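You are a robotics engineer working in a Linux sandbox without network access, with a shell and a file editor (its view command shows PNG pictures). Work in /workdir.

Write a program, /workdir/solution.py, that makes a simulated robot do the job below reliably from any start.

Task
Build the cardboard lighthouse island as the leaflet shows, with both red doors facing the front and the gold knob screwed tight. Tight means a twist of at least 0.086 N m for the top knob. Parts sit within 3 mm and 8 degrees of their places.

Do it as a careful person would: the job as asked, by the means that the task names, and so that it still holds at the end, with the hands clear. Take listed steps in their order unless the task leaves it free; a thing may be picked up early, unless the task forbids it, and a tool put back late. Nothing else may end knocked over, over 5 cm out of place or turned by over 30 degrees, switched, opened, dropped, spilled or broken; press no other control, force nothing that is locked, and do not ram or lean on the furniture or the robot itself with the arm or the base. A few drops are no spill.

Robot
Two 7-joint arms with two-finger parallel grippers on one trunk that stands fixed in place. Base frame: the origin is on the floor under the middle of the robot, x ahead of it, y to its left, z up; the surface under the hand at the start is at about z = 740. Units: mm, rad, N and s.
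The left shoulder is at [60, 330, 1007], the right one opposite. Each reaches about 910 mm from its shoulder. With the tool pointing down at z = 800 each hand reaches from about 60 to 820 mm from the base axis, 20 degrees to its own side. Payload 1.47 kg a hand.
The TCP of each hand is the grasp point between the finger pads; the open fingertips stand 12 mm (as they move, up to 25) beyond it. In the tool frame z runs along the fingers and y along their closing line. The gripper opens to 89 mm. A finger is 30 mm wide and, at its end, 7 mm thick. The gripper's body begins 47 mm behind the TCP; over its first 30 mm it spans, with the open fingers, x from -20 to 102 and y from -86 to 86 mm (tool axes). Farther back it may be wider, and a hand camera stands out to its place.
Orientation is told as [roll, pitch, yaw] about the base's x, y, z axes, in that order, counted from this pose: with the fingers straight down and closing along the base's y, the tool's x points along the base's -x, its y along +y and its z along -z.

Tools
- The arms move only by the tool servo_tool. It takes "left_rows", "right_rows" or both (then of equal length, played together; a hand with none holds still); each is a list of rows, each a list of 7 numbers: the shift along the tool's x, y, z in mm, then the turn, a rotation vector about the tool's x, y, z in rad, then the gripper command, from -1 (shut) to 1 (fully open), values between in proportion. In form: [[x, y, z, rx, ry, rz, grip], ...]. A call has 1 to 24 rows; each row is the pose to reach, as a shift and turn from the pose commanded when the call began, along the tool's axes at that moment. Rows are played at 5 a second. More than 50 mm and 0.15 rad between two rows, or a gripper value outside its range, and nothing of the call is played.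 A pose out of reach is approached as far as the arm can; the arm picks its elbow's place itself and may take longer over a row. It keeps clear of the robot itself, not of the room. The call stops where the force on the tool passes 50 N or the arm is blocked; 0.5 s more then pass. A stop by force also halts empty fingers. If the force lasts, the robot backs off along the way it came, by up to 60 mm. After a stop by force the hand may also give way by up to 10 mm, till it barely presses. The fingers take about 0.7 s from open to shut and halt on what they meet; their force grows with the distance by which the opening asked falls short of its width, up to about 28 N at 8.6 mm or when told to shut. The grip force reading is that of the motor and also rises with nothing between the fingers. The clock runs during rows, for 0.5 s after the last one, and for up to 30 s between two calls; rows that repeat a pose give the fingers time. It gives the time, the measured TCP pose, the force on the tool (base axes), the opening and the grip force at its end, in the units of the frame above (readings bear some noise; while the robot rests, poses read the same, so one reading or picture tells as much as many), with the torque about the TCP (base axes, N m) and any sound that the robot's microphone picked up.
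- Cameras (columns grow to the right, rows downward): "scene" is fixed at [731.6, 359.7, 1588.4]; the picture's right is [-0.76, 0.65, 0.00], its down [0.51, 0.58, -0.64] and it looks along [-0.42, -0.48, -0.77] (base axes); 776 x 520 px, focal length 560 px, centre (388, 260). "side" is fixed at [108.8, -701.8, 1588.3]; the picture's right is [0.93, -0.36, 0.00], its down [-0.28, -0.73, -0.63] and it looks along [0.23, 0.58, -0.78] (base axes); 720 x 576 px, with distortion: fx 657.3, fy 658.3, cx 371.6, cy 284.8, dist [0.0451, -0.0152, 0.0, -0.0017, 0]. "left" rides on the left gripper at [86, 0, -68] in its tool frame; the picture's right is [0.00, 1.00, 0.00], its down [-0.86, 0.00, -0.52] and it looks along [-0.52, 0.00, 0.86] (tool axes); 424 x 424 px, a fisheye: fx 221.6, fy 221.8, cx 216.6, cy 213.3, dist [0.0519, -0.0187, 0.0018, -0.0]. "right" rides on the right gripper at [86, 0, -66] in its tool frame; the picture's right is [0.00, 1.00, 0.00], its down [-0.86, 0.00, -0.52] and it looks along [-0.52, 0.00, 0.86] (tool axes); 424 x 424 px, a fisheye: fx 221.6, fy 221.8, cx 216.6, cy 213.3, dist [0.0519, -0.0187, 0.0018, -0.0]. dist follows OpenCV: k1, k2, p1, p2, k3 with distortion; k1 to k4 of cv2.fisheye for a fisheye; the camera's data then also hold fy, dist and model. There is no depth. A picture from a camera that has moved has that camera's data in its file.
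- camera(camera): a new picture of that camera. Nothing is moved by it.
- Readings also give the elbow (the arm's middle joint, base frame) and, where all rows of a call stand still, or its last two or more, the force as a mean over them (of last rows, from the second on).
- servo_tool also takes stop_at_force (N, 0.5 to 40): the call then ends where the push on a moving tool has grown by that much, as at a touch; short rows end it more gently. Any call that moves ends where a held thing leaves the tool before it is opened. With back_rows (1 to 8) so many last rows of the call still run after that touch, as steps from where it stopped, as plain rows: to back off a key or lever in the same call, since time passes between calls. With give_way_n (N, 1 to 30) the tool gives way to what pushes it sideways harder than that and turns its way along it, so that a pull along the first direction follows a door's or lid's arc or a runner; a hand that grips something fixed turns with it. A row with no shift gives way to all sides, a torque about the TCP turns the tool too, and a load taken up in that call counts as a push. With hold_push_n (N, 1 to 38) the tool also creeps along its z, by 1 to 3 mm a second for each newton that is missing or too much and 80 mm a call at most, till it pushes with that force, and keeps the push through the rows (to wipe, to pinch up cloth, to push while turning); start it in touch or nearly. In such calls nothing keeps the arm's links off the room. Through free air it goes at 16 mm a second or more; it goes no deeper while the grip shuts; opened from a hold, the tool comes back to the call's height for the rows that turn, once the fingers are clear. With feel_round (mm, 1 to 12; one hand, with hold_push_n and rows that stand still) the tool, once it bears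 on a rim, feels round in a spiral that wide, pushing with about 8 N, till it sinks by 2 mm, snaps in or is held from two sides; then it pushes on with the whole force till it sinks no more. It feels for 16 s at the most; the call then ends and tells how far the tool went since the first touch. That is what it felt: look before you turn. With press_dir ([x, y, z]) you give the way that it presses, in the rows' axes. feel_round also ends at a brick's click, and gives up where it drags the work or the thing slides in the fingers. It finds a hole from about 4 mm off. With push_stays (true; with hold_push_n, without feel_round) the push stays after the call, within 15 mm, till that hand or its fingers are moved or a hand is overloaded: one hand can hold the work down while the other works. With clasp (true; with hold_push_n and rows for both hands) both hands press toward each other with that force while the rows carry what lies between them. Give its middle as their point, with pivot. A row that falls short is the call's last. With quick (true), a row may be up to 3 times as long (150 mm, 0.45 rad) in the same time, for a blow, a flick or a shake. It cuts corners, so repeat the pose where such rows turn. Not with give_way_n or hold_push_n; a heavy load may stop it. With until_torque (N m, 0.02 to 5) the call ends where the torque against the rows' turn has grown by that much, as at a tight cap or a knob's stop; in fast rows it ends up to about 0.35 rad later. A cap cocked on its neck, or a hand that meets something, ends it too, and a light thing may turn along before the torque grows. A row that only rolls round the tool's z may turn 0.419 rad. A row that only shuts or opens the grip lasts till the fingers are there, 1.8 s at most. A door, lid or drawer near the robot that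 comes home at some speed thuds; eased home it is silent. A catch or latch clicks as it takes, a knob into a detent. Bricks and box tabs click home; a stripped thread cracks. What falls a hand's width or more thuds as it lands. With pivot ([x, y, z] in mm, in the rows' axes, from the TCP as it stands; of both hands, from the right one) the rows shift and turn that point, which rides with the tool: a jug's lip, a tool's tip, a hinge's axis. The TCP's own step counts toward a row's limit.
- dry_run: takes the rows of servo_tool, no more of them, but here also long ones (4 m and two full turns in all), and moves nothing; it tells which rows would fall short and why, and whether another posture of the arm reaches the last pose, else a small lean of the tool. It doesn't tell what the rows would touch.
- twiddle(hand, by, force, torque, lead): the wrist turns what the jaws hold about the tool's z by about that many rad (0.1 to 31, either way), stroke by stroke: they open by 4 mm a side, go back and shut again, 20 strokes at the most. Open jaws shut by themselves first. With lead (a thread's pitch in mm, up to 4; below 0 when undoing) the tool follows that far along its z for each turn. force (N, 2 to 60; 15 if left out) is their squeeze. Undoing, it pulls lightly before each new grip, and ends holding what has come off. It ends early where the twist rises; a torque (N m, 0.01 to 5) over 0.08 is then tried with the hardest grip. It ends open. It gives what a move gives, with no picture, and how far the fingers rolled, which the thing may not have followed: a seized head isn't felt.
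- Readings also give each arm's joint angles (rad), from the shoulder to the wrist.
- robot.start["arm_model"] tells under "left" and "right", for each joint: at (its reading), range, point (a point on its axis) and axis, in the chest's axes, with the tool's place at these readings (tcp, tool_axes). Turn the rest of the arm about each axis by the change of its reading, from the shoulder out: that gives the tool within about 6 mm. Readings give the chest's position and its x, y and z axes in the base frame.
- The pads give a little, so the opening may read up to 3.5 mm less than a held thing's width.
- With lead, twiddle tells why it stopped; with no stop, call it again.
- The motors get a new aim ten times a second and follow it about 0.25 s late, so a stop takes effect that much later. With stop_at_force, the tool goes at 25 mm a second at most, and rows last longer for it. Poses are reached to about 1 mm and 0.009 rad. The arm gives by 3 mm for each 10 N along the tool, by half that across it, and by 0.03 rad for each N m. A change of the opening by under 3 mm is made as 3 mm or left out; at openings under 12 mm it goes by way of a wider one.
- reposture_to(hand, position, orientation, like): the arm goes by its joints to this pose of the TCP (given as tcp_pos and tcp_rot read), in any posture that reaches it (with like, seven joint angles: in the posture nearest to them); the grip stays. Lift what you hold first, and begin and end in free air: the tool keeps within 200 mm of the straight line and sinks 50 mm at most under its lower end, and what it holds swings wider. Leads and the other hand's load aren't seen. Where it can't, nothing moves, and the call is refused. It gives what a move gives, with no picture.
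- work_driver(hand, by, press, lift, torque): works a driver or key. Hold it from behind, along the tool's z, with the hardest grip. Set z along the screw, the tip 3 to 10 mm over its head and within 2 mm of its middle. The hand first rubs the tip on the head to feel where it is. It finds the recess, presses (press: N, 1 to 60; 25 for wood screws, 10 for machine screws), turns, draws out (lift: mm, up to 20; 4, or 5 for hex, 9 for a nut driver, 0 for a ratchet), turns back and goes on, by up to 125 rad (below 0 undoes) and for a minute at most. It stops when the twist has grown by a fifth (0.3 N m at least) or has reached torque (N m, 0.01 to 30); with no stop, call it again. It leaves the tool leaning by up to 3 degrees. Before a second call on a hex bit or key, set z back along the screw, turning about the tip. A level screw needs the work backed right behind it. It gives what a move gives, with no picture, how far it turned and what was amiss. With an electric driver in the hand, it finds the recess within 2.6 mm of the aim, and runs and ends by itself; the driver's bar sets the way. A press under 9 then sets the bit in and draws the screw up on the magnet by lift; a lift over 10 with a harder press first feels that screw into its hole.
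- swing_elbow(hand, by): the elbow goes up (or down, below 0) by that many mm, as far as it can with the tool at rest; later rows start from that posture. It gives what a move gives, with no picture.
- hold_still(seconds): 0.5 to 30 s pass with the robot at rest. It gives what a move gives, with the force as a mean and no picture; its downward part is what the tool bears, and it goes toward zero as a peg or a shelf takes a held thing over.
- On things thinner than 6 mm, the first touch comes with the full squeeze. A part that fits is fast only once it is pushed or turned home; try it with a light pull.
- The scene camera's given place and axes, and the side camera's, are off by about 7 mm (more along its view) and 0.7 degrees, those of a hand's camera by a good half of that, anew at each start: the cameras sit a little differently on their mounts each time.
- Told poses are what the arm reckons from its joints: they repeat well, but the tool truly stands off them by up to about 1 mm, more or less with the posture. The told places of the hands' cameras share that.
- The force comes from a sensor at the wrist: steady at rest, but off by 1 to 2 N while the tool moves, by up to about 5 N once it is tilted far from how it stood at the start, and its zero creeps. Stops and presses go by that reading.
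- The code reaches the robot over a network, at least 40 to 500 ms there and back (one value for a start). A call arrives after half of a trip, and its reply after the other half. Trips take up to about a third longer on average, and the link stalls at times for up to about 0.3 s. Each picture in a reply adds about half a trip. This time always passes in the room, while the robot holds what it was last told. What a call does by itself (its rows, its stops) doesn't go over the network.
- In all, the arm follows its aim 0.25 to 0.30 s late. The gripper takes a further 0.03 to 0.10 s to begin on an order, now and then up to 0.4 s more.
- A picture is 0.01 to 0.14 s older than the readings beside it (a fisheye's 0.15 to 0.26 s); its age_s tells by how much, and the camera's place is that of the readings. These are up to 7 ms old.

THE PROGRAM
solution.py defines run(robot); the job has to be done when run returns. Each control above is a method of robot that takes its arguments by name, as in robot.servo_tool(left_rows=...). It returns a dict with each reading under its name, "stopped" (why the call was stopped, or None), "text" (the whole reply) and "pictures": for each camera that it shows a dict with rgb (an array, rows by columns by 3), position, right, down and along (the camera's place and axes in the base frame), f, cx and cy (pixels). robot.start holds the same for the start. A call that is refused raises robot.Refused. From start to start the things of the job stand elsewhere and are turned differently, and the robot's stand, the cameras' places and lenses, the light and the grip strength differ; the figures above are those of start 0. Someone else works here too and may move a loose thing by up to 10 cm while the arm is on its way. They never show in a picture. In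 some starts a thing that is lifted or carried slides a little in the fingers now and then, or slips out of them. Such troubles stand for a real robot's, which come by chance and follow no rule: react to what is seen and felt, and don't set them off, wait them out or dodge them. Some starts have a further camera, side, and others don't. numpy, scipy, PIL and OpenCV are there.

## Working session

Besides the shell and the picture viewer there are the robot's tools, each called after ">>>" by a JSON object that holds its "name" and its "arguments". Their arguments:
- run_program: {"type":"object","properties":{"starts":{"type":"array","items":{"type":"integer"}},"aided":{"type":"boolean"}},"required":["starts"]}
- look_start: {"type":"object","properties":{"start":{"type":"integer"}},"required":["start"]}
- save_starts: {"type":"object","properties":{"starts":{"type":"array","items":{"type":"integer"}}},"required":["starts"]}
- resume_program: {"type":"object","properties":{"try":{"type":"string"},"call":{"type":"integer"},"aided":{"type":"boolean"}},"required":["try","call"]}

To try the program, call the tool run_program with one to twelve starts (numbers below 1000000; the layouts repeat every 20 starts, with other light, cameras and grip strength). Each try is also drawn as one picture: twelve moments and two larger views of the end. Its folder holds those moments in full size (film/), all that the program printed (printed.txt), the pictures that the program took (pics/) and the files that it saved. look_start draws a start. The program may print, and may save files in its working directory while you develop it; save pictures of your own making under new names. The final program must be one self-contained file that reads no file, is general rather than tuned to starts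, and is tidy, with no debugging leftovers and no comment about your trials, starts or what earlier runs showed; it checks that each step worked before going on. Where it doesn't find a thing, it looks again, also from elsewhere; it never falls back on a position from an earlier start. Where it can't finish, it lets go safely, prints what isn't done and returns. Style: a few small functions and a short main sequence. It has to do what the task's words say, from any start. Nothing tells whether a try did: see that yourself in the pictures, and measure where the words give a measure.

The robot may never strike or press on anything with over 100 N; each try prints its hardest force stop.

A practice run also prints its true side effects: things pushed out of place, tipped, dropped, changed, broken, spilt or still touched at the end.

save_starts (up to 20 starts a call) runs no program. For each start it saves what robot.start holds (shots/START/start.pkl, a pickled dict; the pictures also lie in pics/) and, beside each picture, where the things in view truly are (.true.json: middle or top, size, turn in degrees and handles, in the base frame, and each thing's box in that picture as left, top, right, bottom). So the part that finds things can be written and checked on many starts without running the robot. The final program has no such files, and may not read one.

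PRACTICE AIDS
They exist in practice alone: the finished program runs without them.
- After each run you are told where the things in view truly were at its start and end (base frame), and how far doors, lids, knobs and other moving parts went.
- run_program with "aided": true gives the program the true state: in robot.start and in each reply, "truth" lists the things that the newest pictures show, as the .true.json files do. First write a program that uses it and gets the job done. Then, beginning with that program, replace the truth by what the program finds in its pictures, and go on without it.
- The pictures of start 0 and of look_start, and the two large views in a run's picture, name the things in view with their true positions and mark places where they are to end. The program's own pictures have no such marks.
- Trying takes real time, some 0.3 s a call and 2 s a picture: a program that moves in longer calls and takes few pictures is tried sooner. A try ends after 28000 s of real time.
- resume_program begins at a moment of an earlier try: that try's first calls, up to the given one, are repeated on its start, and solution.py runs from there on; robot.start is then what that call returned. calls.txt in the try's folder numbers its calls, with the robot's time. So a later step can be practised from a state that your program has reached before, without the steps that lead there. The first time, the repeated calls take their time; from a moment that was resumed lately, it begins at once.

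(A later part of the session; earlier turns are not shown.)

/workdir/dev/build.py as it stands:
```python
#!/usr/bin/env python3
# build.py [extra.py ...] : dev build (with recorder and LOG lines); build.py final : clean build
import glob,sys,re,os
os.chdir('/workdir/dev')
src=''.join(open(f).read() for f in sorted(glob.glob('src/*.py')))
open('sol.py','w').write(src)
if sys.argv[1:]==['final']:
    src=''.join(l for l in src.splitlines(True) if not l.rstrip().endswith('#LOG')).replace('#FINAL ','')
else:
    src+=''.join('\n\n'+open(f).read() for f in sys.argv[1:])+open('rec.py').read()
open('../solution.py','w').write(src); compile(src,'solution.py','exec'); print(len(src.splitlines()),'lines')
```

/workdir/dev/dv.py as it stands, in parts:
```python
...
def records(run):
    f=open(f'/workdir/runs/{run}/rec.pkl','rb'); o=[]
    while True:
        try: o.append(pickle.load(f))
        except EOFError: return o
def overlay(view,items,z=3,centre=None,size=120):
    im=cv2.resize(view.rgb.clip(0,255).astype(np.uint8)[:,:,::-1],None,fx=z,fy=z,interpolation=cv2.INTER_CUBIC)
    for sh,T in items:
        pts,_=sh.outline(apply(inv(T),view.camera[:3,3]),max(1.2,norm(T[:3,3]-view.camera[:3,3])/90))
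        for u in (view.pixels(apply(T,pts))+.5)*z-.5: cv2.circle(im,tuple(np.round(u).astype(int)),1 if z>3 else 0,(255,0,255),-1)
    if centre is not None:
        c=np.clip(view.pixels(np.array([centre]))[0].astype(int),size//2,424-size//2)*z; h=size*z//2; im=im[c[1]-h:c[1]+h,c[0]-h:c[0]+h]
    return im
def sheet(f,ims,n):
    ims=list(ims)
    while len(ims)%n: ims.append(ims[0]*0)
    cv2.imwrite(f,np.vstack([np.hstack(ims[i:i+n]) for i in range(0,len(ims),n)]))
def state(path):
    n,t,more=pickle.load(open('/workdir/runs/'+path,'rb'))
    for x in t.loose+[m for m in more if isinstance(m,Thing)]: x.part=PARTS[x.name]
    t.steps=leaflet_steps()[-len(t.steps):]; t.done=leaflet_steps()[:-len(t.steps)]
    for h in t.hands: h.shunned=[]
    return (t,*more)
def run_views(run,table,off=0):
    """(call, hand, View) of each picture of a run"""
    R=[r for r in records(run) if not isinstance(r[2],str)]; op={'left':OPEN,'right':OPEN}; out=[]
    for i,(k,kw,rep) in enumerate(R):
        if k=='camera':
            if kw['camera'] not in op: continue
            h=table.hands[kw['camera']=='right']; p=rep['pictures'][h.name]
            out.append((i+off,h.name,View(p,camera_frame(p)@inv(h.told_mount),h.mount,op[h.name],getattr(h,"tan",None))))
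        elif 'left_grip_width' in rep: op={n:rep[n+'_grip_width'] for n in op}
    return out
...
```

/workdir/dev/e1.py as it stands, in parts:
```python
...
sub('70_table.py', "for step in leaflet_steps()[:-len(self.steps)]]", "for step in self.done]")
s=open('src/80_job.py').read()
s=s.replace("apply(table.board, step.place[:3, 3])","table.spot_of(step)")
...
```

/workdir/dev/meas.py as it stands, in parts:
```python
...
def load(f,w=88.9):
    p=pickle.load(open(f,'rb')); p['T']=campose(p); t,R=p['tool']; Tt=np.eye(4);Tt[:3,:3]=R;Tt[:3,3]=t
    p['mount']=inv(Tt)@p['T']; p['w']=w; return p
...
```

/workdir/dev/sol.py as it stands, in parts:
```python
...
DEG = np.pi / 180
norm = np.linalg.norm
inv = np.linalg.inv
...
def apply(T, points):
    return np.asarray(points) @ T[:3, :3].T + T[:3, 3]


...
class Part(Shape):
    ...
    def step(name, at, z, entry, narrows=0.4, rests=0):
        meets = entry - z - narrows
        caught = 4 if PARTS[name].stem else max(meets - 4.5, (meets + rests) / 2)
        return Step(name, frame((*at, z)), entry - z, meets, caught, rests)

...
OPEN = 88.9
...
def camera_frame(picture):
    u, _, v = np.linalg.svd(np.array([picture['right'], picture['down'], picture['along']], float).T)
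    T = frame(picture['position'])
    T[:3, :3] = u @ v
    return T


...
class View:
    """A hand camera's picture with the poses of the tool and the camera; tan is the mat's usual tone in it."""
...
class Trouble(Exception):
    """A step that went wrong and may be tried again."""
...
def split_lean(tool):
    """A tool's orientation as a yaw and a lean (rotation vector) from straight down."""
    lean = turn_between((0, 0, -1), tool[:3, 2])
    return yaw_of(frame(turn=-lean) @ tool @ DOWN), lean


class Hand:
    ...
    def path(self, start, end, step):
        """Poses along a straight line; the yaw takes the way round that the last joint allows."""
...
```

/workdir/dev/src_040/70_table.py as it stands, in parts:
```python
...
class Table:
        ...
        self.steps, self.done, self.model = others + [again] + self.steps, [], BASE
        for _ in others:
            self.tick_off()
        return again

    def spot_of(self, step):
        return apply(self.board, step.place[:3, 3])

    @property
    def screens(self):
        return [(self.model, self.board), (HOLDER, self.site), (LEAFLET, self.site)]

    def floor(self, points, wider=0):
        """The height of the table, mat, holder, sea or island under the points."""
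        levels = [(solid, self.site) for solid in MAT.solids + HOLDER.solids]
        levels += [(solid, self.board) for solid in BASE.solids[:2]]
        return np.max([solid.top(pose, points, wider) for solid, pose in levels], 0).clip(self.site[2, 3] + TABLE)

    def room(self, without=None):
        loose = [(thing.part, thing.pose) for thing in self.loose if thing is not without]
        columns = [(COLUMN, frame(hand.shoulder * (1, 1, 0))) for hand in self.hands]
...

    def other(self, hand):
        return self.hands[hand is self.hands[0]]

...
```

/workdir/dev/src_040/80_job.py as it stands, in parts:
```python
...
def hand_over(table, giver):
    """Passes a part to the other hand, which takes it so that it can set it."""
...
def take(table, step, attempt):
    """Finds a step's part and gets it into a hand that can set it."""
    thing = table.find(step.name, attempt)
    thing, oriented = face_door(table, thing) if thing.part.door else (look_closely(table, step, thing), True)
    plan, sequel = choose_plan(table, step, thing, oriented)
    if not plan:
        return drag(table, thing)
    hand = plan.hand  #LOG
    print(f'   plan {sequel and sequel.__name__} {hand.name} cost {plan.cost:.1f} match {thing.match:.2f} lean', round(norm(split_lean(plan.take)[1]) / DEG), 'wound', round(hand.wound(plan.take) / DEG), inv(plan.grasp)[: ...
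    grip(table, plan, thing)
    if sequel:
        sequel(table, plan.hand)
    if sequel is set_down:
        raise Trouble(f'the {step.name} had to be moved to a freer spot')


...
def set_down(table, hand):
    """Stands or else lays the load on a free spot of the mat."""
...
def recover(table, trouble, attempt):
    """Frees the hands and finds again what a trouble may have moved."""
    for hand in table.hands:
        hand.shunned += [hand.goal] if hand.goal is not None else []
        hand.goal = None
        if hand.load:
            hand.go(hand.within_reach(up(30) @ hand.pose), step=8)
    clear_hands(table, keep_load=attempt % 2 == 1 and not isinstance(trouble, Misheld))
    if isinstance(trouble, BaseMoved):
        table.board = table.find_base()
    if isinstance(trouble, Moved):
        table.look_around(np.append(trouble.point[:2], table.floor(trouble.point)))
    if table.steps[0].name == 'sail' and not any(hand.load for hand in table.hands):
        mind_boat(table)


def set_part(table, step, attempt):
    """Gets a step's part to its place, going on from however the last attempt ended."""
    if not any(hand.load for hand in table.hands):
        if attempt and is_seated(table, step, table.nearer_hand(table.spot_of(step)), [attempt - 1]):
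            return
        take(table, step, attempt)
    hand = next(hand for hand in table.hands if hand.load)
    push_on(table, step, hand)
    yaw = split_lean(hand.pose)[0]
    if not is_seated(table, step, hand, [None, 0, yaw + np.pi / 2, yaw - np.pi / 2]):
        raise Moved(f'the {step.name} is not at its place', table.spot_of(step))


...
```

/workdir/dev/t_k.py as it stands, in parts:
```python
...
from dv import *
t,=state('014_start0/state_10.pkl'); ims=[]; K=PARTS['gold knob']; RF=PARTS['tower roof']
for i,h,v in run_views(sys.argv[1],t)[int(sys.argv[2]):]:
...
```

View /tmp/ends_a.png

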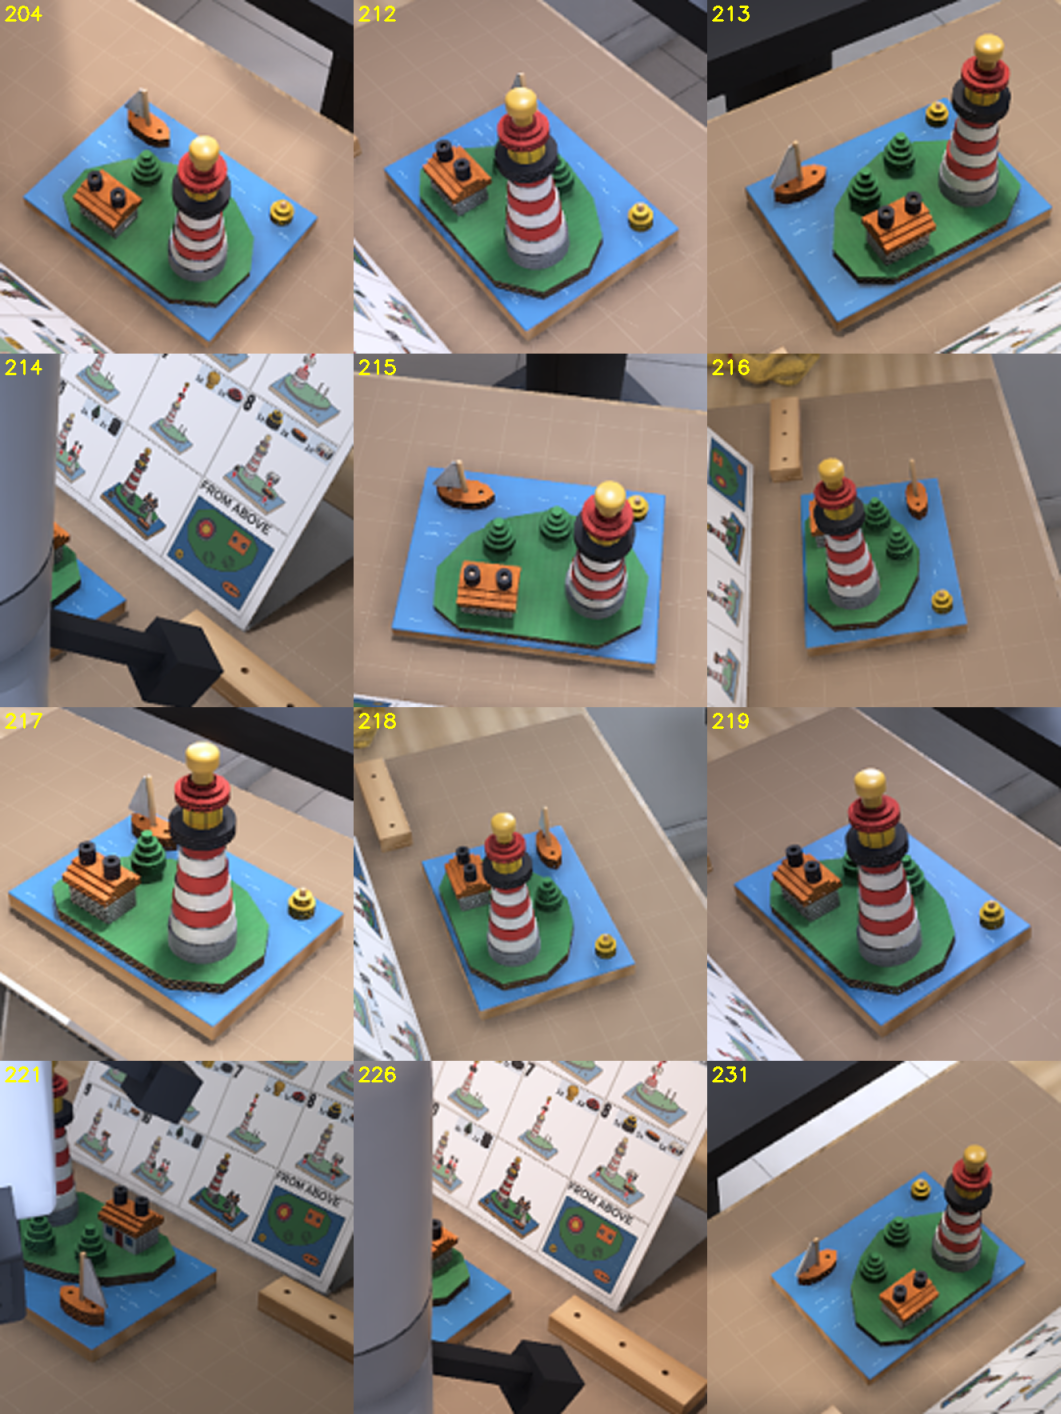

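```bash
cd /workdir/dev; cat > t60.py <<'E'
from dv import *
run='041_start204'; t,=state(run+'/state_10.pkl')
f=open(f'/workdir/runs/{run}/rec.pkl','rb'); i=0; op={'left':OPEN,'right':OPEN}; ims=[]; keep=[]
while i<600:
    k,kw,rep=pickle.load(f)
    if isinstance(rep,str): continue
    if k!='camera':
        if 'left_grip_width' in rep: op={n:rep[n+'_grip_width'] for n in op}
    elif i>293 and op[kw['camera']]<27 and op[kw['camera']]>13:
        h=t.hands[kw['camera']=='right']; p=rep['pictures'][h.name]
        v=View(p,camera_frame(p)@inv(h.told_mount),h.mount,op[h.name],h.tan); keep.append((i,h.name,p,op[h.name]))
        im=overlay(v,[],3,apply(v.tool,(0,0,25)),110).copy(); cv2.putText(im,f'{i} {op[h.name]} lean {norm(split_lean(v.tool)[1])/DEG:.0f}',(5,20),0,.6,(0,255,255),2); ims.append(im)
    i+=1
pickle.dump(keep,open('/tmp/knobviews.pkl','wb'))
sheet('/tmp/a.png',ims,4)
E
python3 t60.py
```

```text
(no output)
```

View /tmp/a.png

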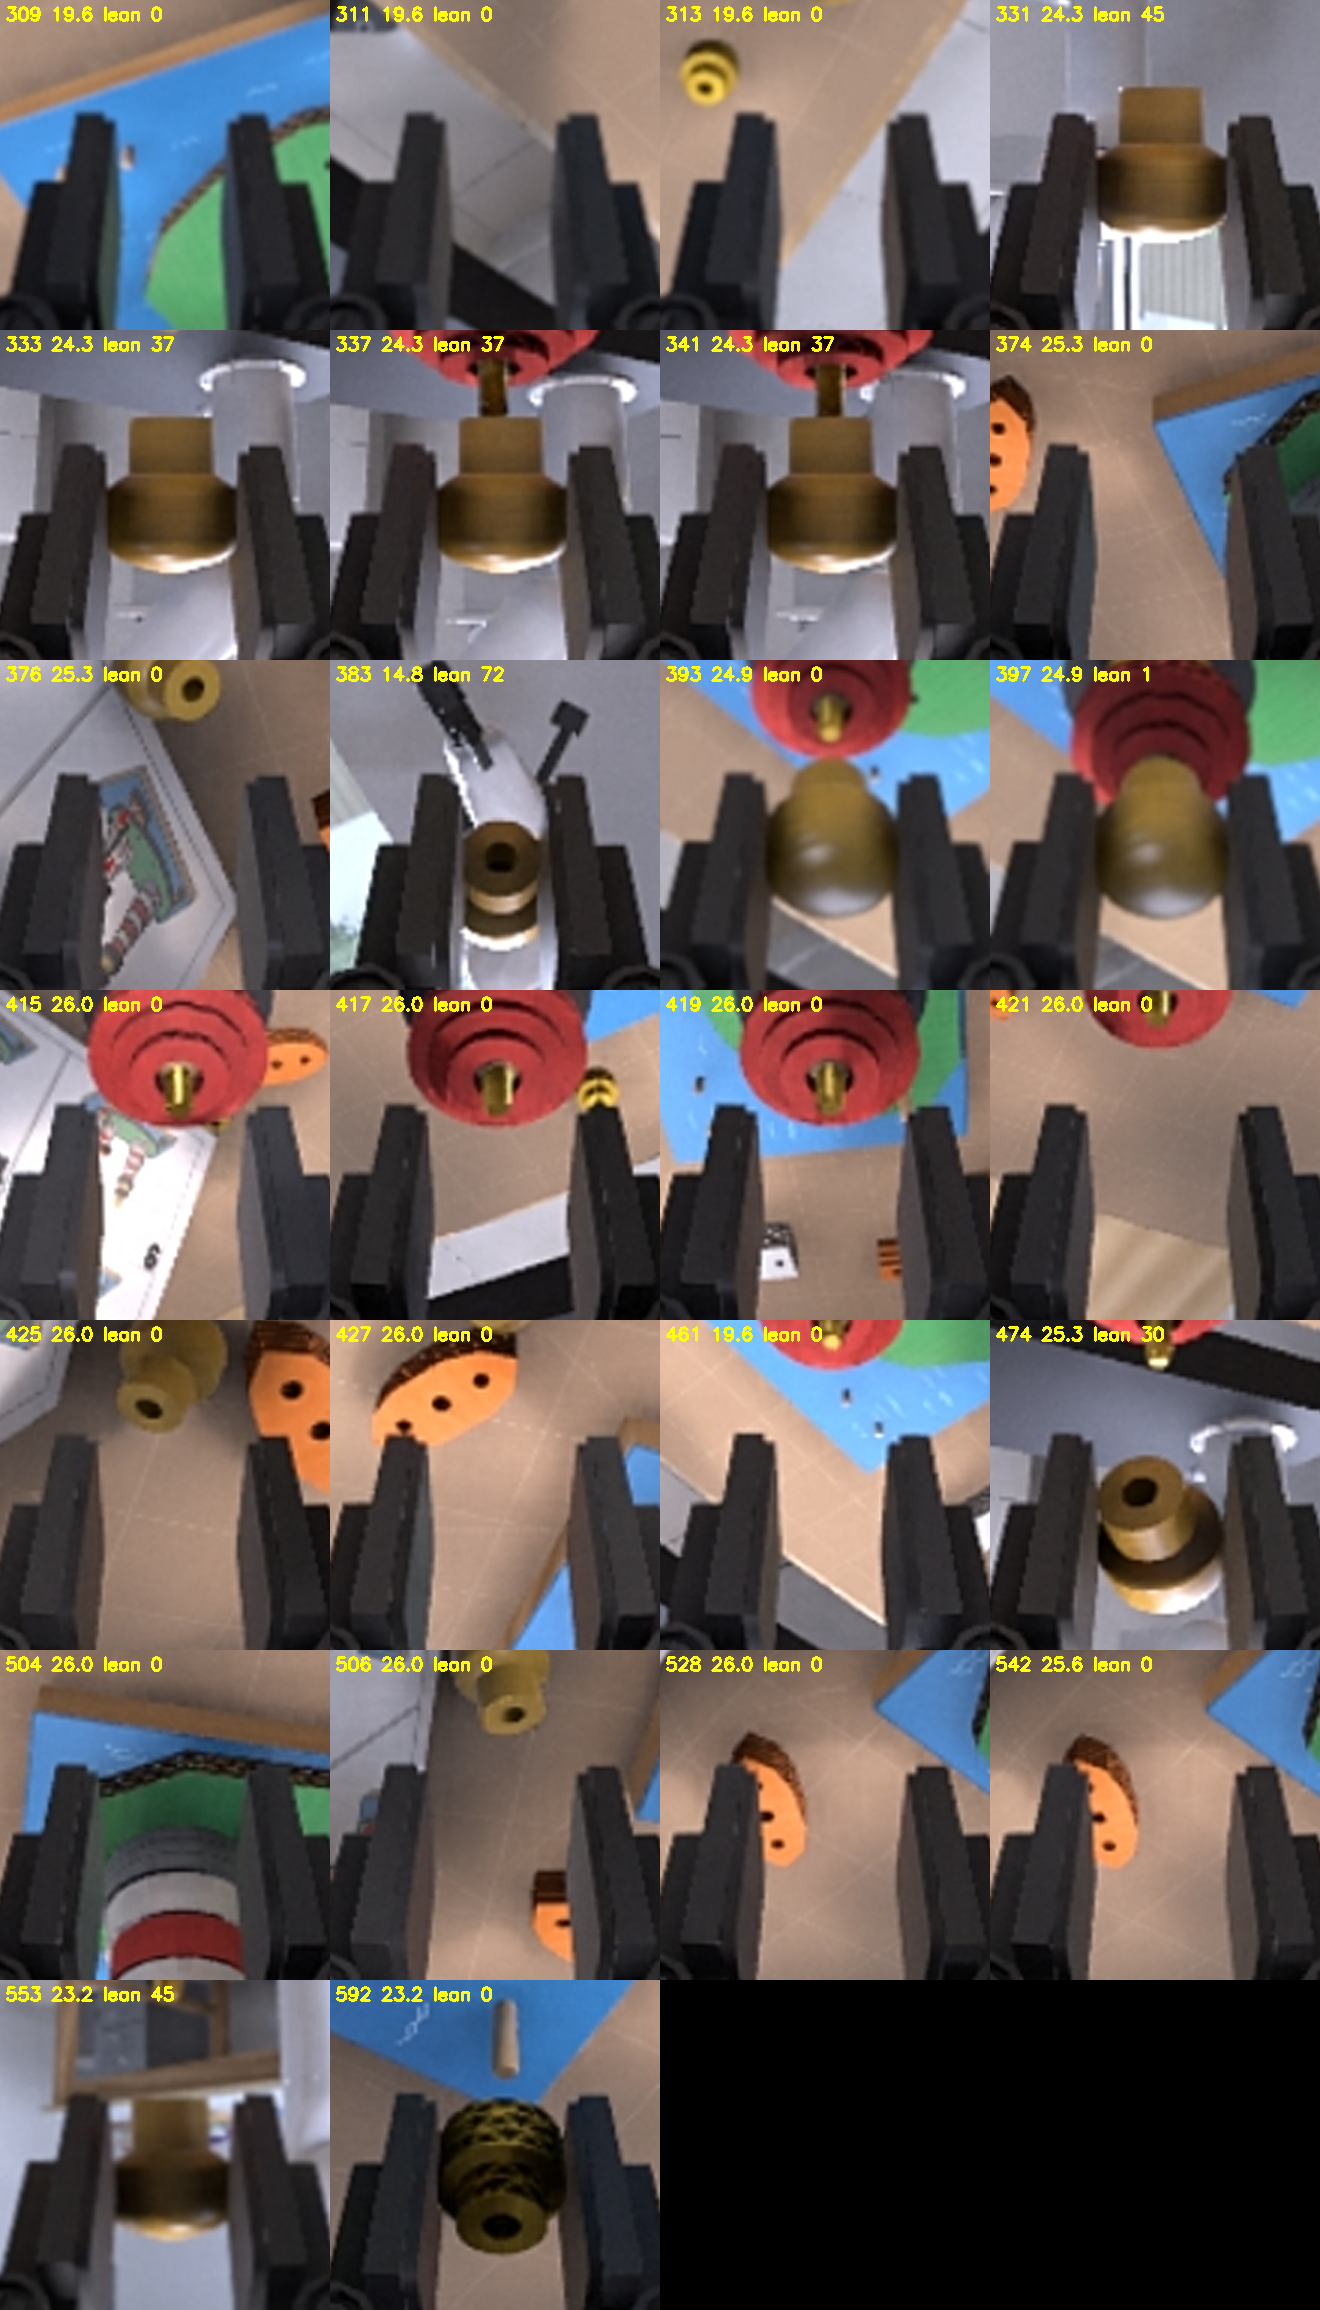

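```bash
cd /workdir/runs; for f in 03[2367]_*/log.txt 041_*/log.txt; do awk -v f=${f%/log.txt} '/^== gold/{p=1} /^== buoy/{p=0} p&&/plan /{printf "%s %s t%s; ", substr(f,10),$2,$NF}' $f; done; echo; for f in 03[23]_*/log.txt 041_*/log.txt; do grep -B2 "slipped out" $f | grep -v "^--" | awk '{printf "%s ", $1} /slipped/{print ""}'; done | sort | uniq -c
```

```text
100 None t0; 101 None t0; 102 None t0; 103 None t0; 104 None t0; 105 None t0; 106 None t0; 107 None t0; 108 None t0; 109 None t0; 110 None t0; 111 None t0; 112 None t0; 113 None t0; 114 None t0; 115 None t0; 113 None t0; 120 None t0; 122 None t0; 124 None t0; 127 None t0; 127 hand_over t98; 129 None t0; 136 None t0; 138 None t0; 113 None t0; 120 None t0; 122 None t0; 124 None t0; 127 None t0; 129 None t0; 136 None t0; 138 None t0; 138 None t72; 204 None t0; 204 None t69; 204 hand_over t150; 204 hand_over t159; 204 None t30; 204 None t90; 204 hand_over t180; 204 None t66; 212 None t0; 213 None t0; 214 None t0; 215 None t0; 216 None t0; 217 None t0; 218 None t0; 219 None t0; 221 None t0; 226 None t0; 231 None t0; 
      2 grip DROP Trouble 
      4 grip weight Trouble 
     19 plan grip Trouble 
      6 weight DROP Trouble 
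```

```bash
cd /workdir/dev; python3 - <<'E'
def sub(f,a,b):
    s=open(f).read(); assert s.count(a)==1,(f,a,s.count(a)); open(f,'w').write(s.replace(a,b))
sub('src/70_table.py','''    def other(self, hand):''','''    @property
    def carrier(self):
        return next((hand for hand in self.hands if hand.load), None)

    def other(self, hand):''')
sub('src/80_job.py','''    """Finds a step's part and gets it into a hand that can set it."""''','''    """Finds a step's part and gets it into a hand that can set it.

    A fallen knob is stood up first, since only a grip from above is exact enough for its short stud."""''')
sub('src/80_job.py','''    if sequel:
        sequel(table, plan.hand)
    if sequel is set_down:
        raise Trouble(f'the {step.name} had to be moved to a freer spot')''','''    if sequel is hand_over:
        hand_over(table, plan.hand)
    if sequel is set_down or step.name == 'gold knob' and thing.tilted:
        set_down(table, table.carrier)
        raise Trouble(f'the {step.name} had to be put down for a better grip')''')
sub('src/80_job.py',''' == 'sail' and not any(hand.load for hand in table.hands):''',''' == 'sail' and not table.carrier:''')
sub('src/80_job.py','''    if not any(hand.load for hand in table.hands):
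        if attempt''','''    if not table.carrier:
        if attempt''')
sub('src/80_job.py','''    hand = next(hand for hand in table.hands if hand.load)
''','''    hand = table.carrier
''')
E
python3 - <<'E'
import sys; sys.path.insert(0,'/workdir/dev')
E
python3 build.py final; python3 lint.py; ls ../shots | tr '\n' ' '
```

```text
1887 lines
big fit 25
big see_load 25
unused run
undefined set()
0 1 10 11 113 12 120 122 124 127 129 13 136 138 14 15 16 17 18 19 2 20 21 214 216 22 221 226 23 24 25 26 27 28 29 3 30 31 32 33 34 35 36 37 38 39 4 40 41 42 43 44 45 46 47 48 49 5 50 51 52 53 54 55 56 57 58 59 6 7 8 9 
```

>>> {"name": "save_starts", "arguments": {"starts": [240,241,243,244,246,249,251,255]}}

```text
shots/240: start.pkl, pics/000_scene.true.json, pics/000_right.true.json, pics/000_left.true.json, pics/000_side.true.json
shots/241: start.pkl, pics/000_scene.true.json, pics/000_right.true.json, pics/000_left.true.json, pics/000_side.true.json
shots/243: start.pkl, pics/000_scene.true.json, pics/000_right.true.json, pics/000_left.true.json, pics/000_side.true.json
shots/244: start.pkl, pics/000_scene.true.json, pics/000_right.true.json, pics/000_left.true.json, pics/000_side.true.json
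shots/246: start.pkl, pics/000_scene.true.json, pics/000_right.true.json, pics/000_left.true.json, pics/000_side.true.json
shots/249: start.pkl, pics/000_scene.true.json, pics/000_right.true.json, pics/000_left.true.json, pics/000_side.true.json
shots/251: start.pkl, pics/000_scene.true.json, pics/000_right.true.json, pics/000_left.true.json, pics/000_side.true.json
shots/255: start.pkl, pics/000_scene.true.json, pics/000_right.true.json, pics/000_left.true.json, pics/000_side.true.json
```

```bash
cd /workdir/dev; cat > fa.txt <<'E'
{240:{10:('drop',.3),12:('drop',.6)},
 241:{10:('drop',.5),18:('drop',.8)},
 243:{10:('drop',.7),11:('drop',.5)},
 244:{10:('drop',.4),15:('drop',.9)},
 246:{10:('drop',.85),13:('drop',.9)},
 249:{10:('drop',.6),9:('drop',.7)},
 251:{10:('drop',.2),7:('drop',.8)},
 255:{10:('drop',.6),0:('drop',.7)}}
E
python3 mkfaults.py fa.txt; python3 build.py faults.py; cp -r src src_042
```

```text
1993 lines
```

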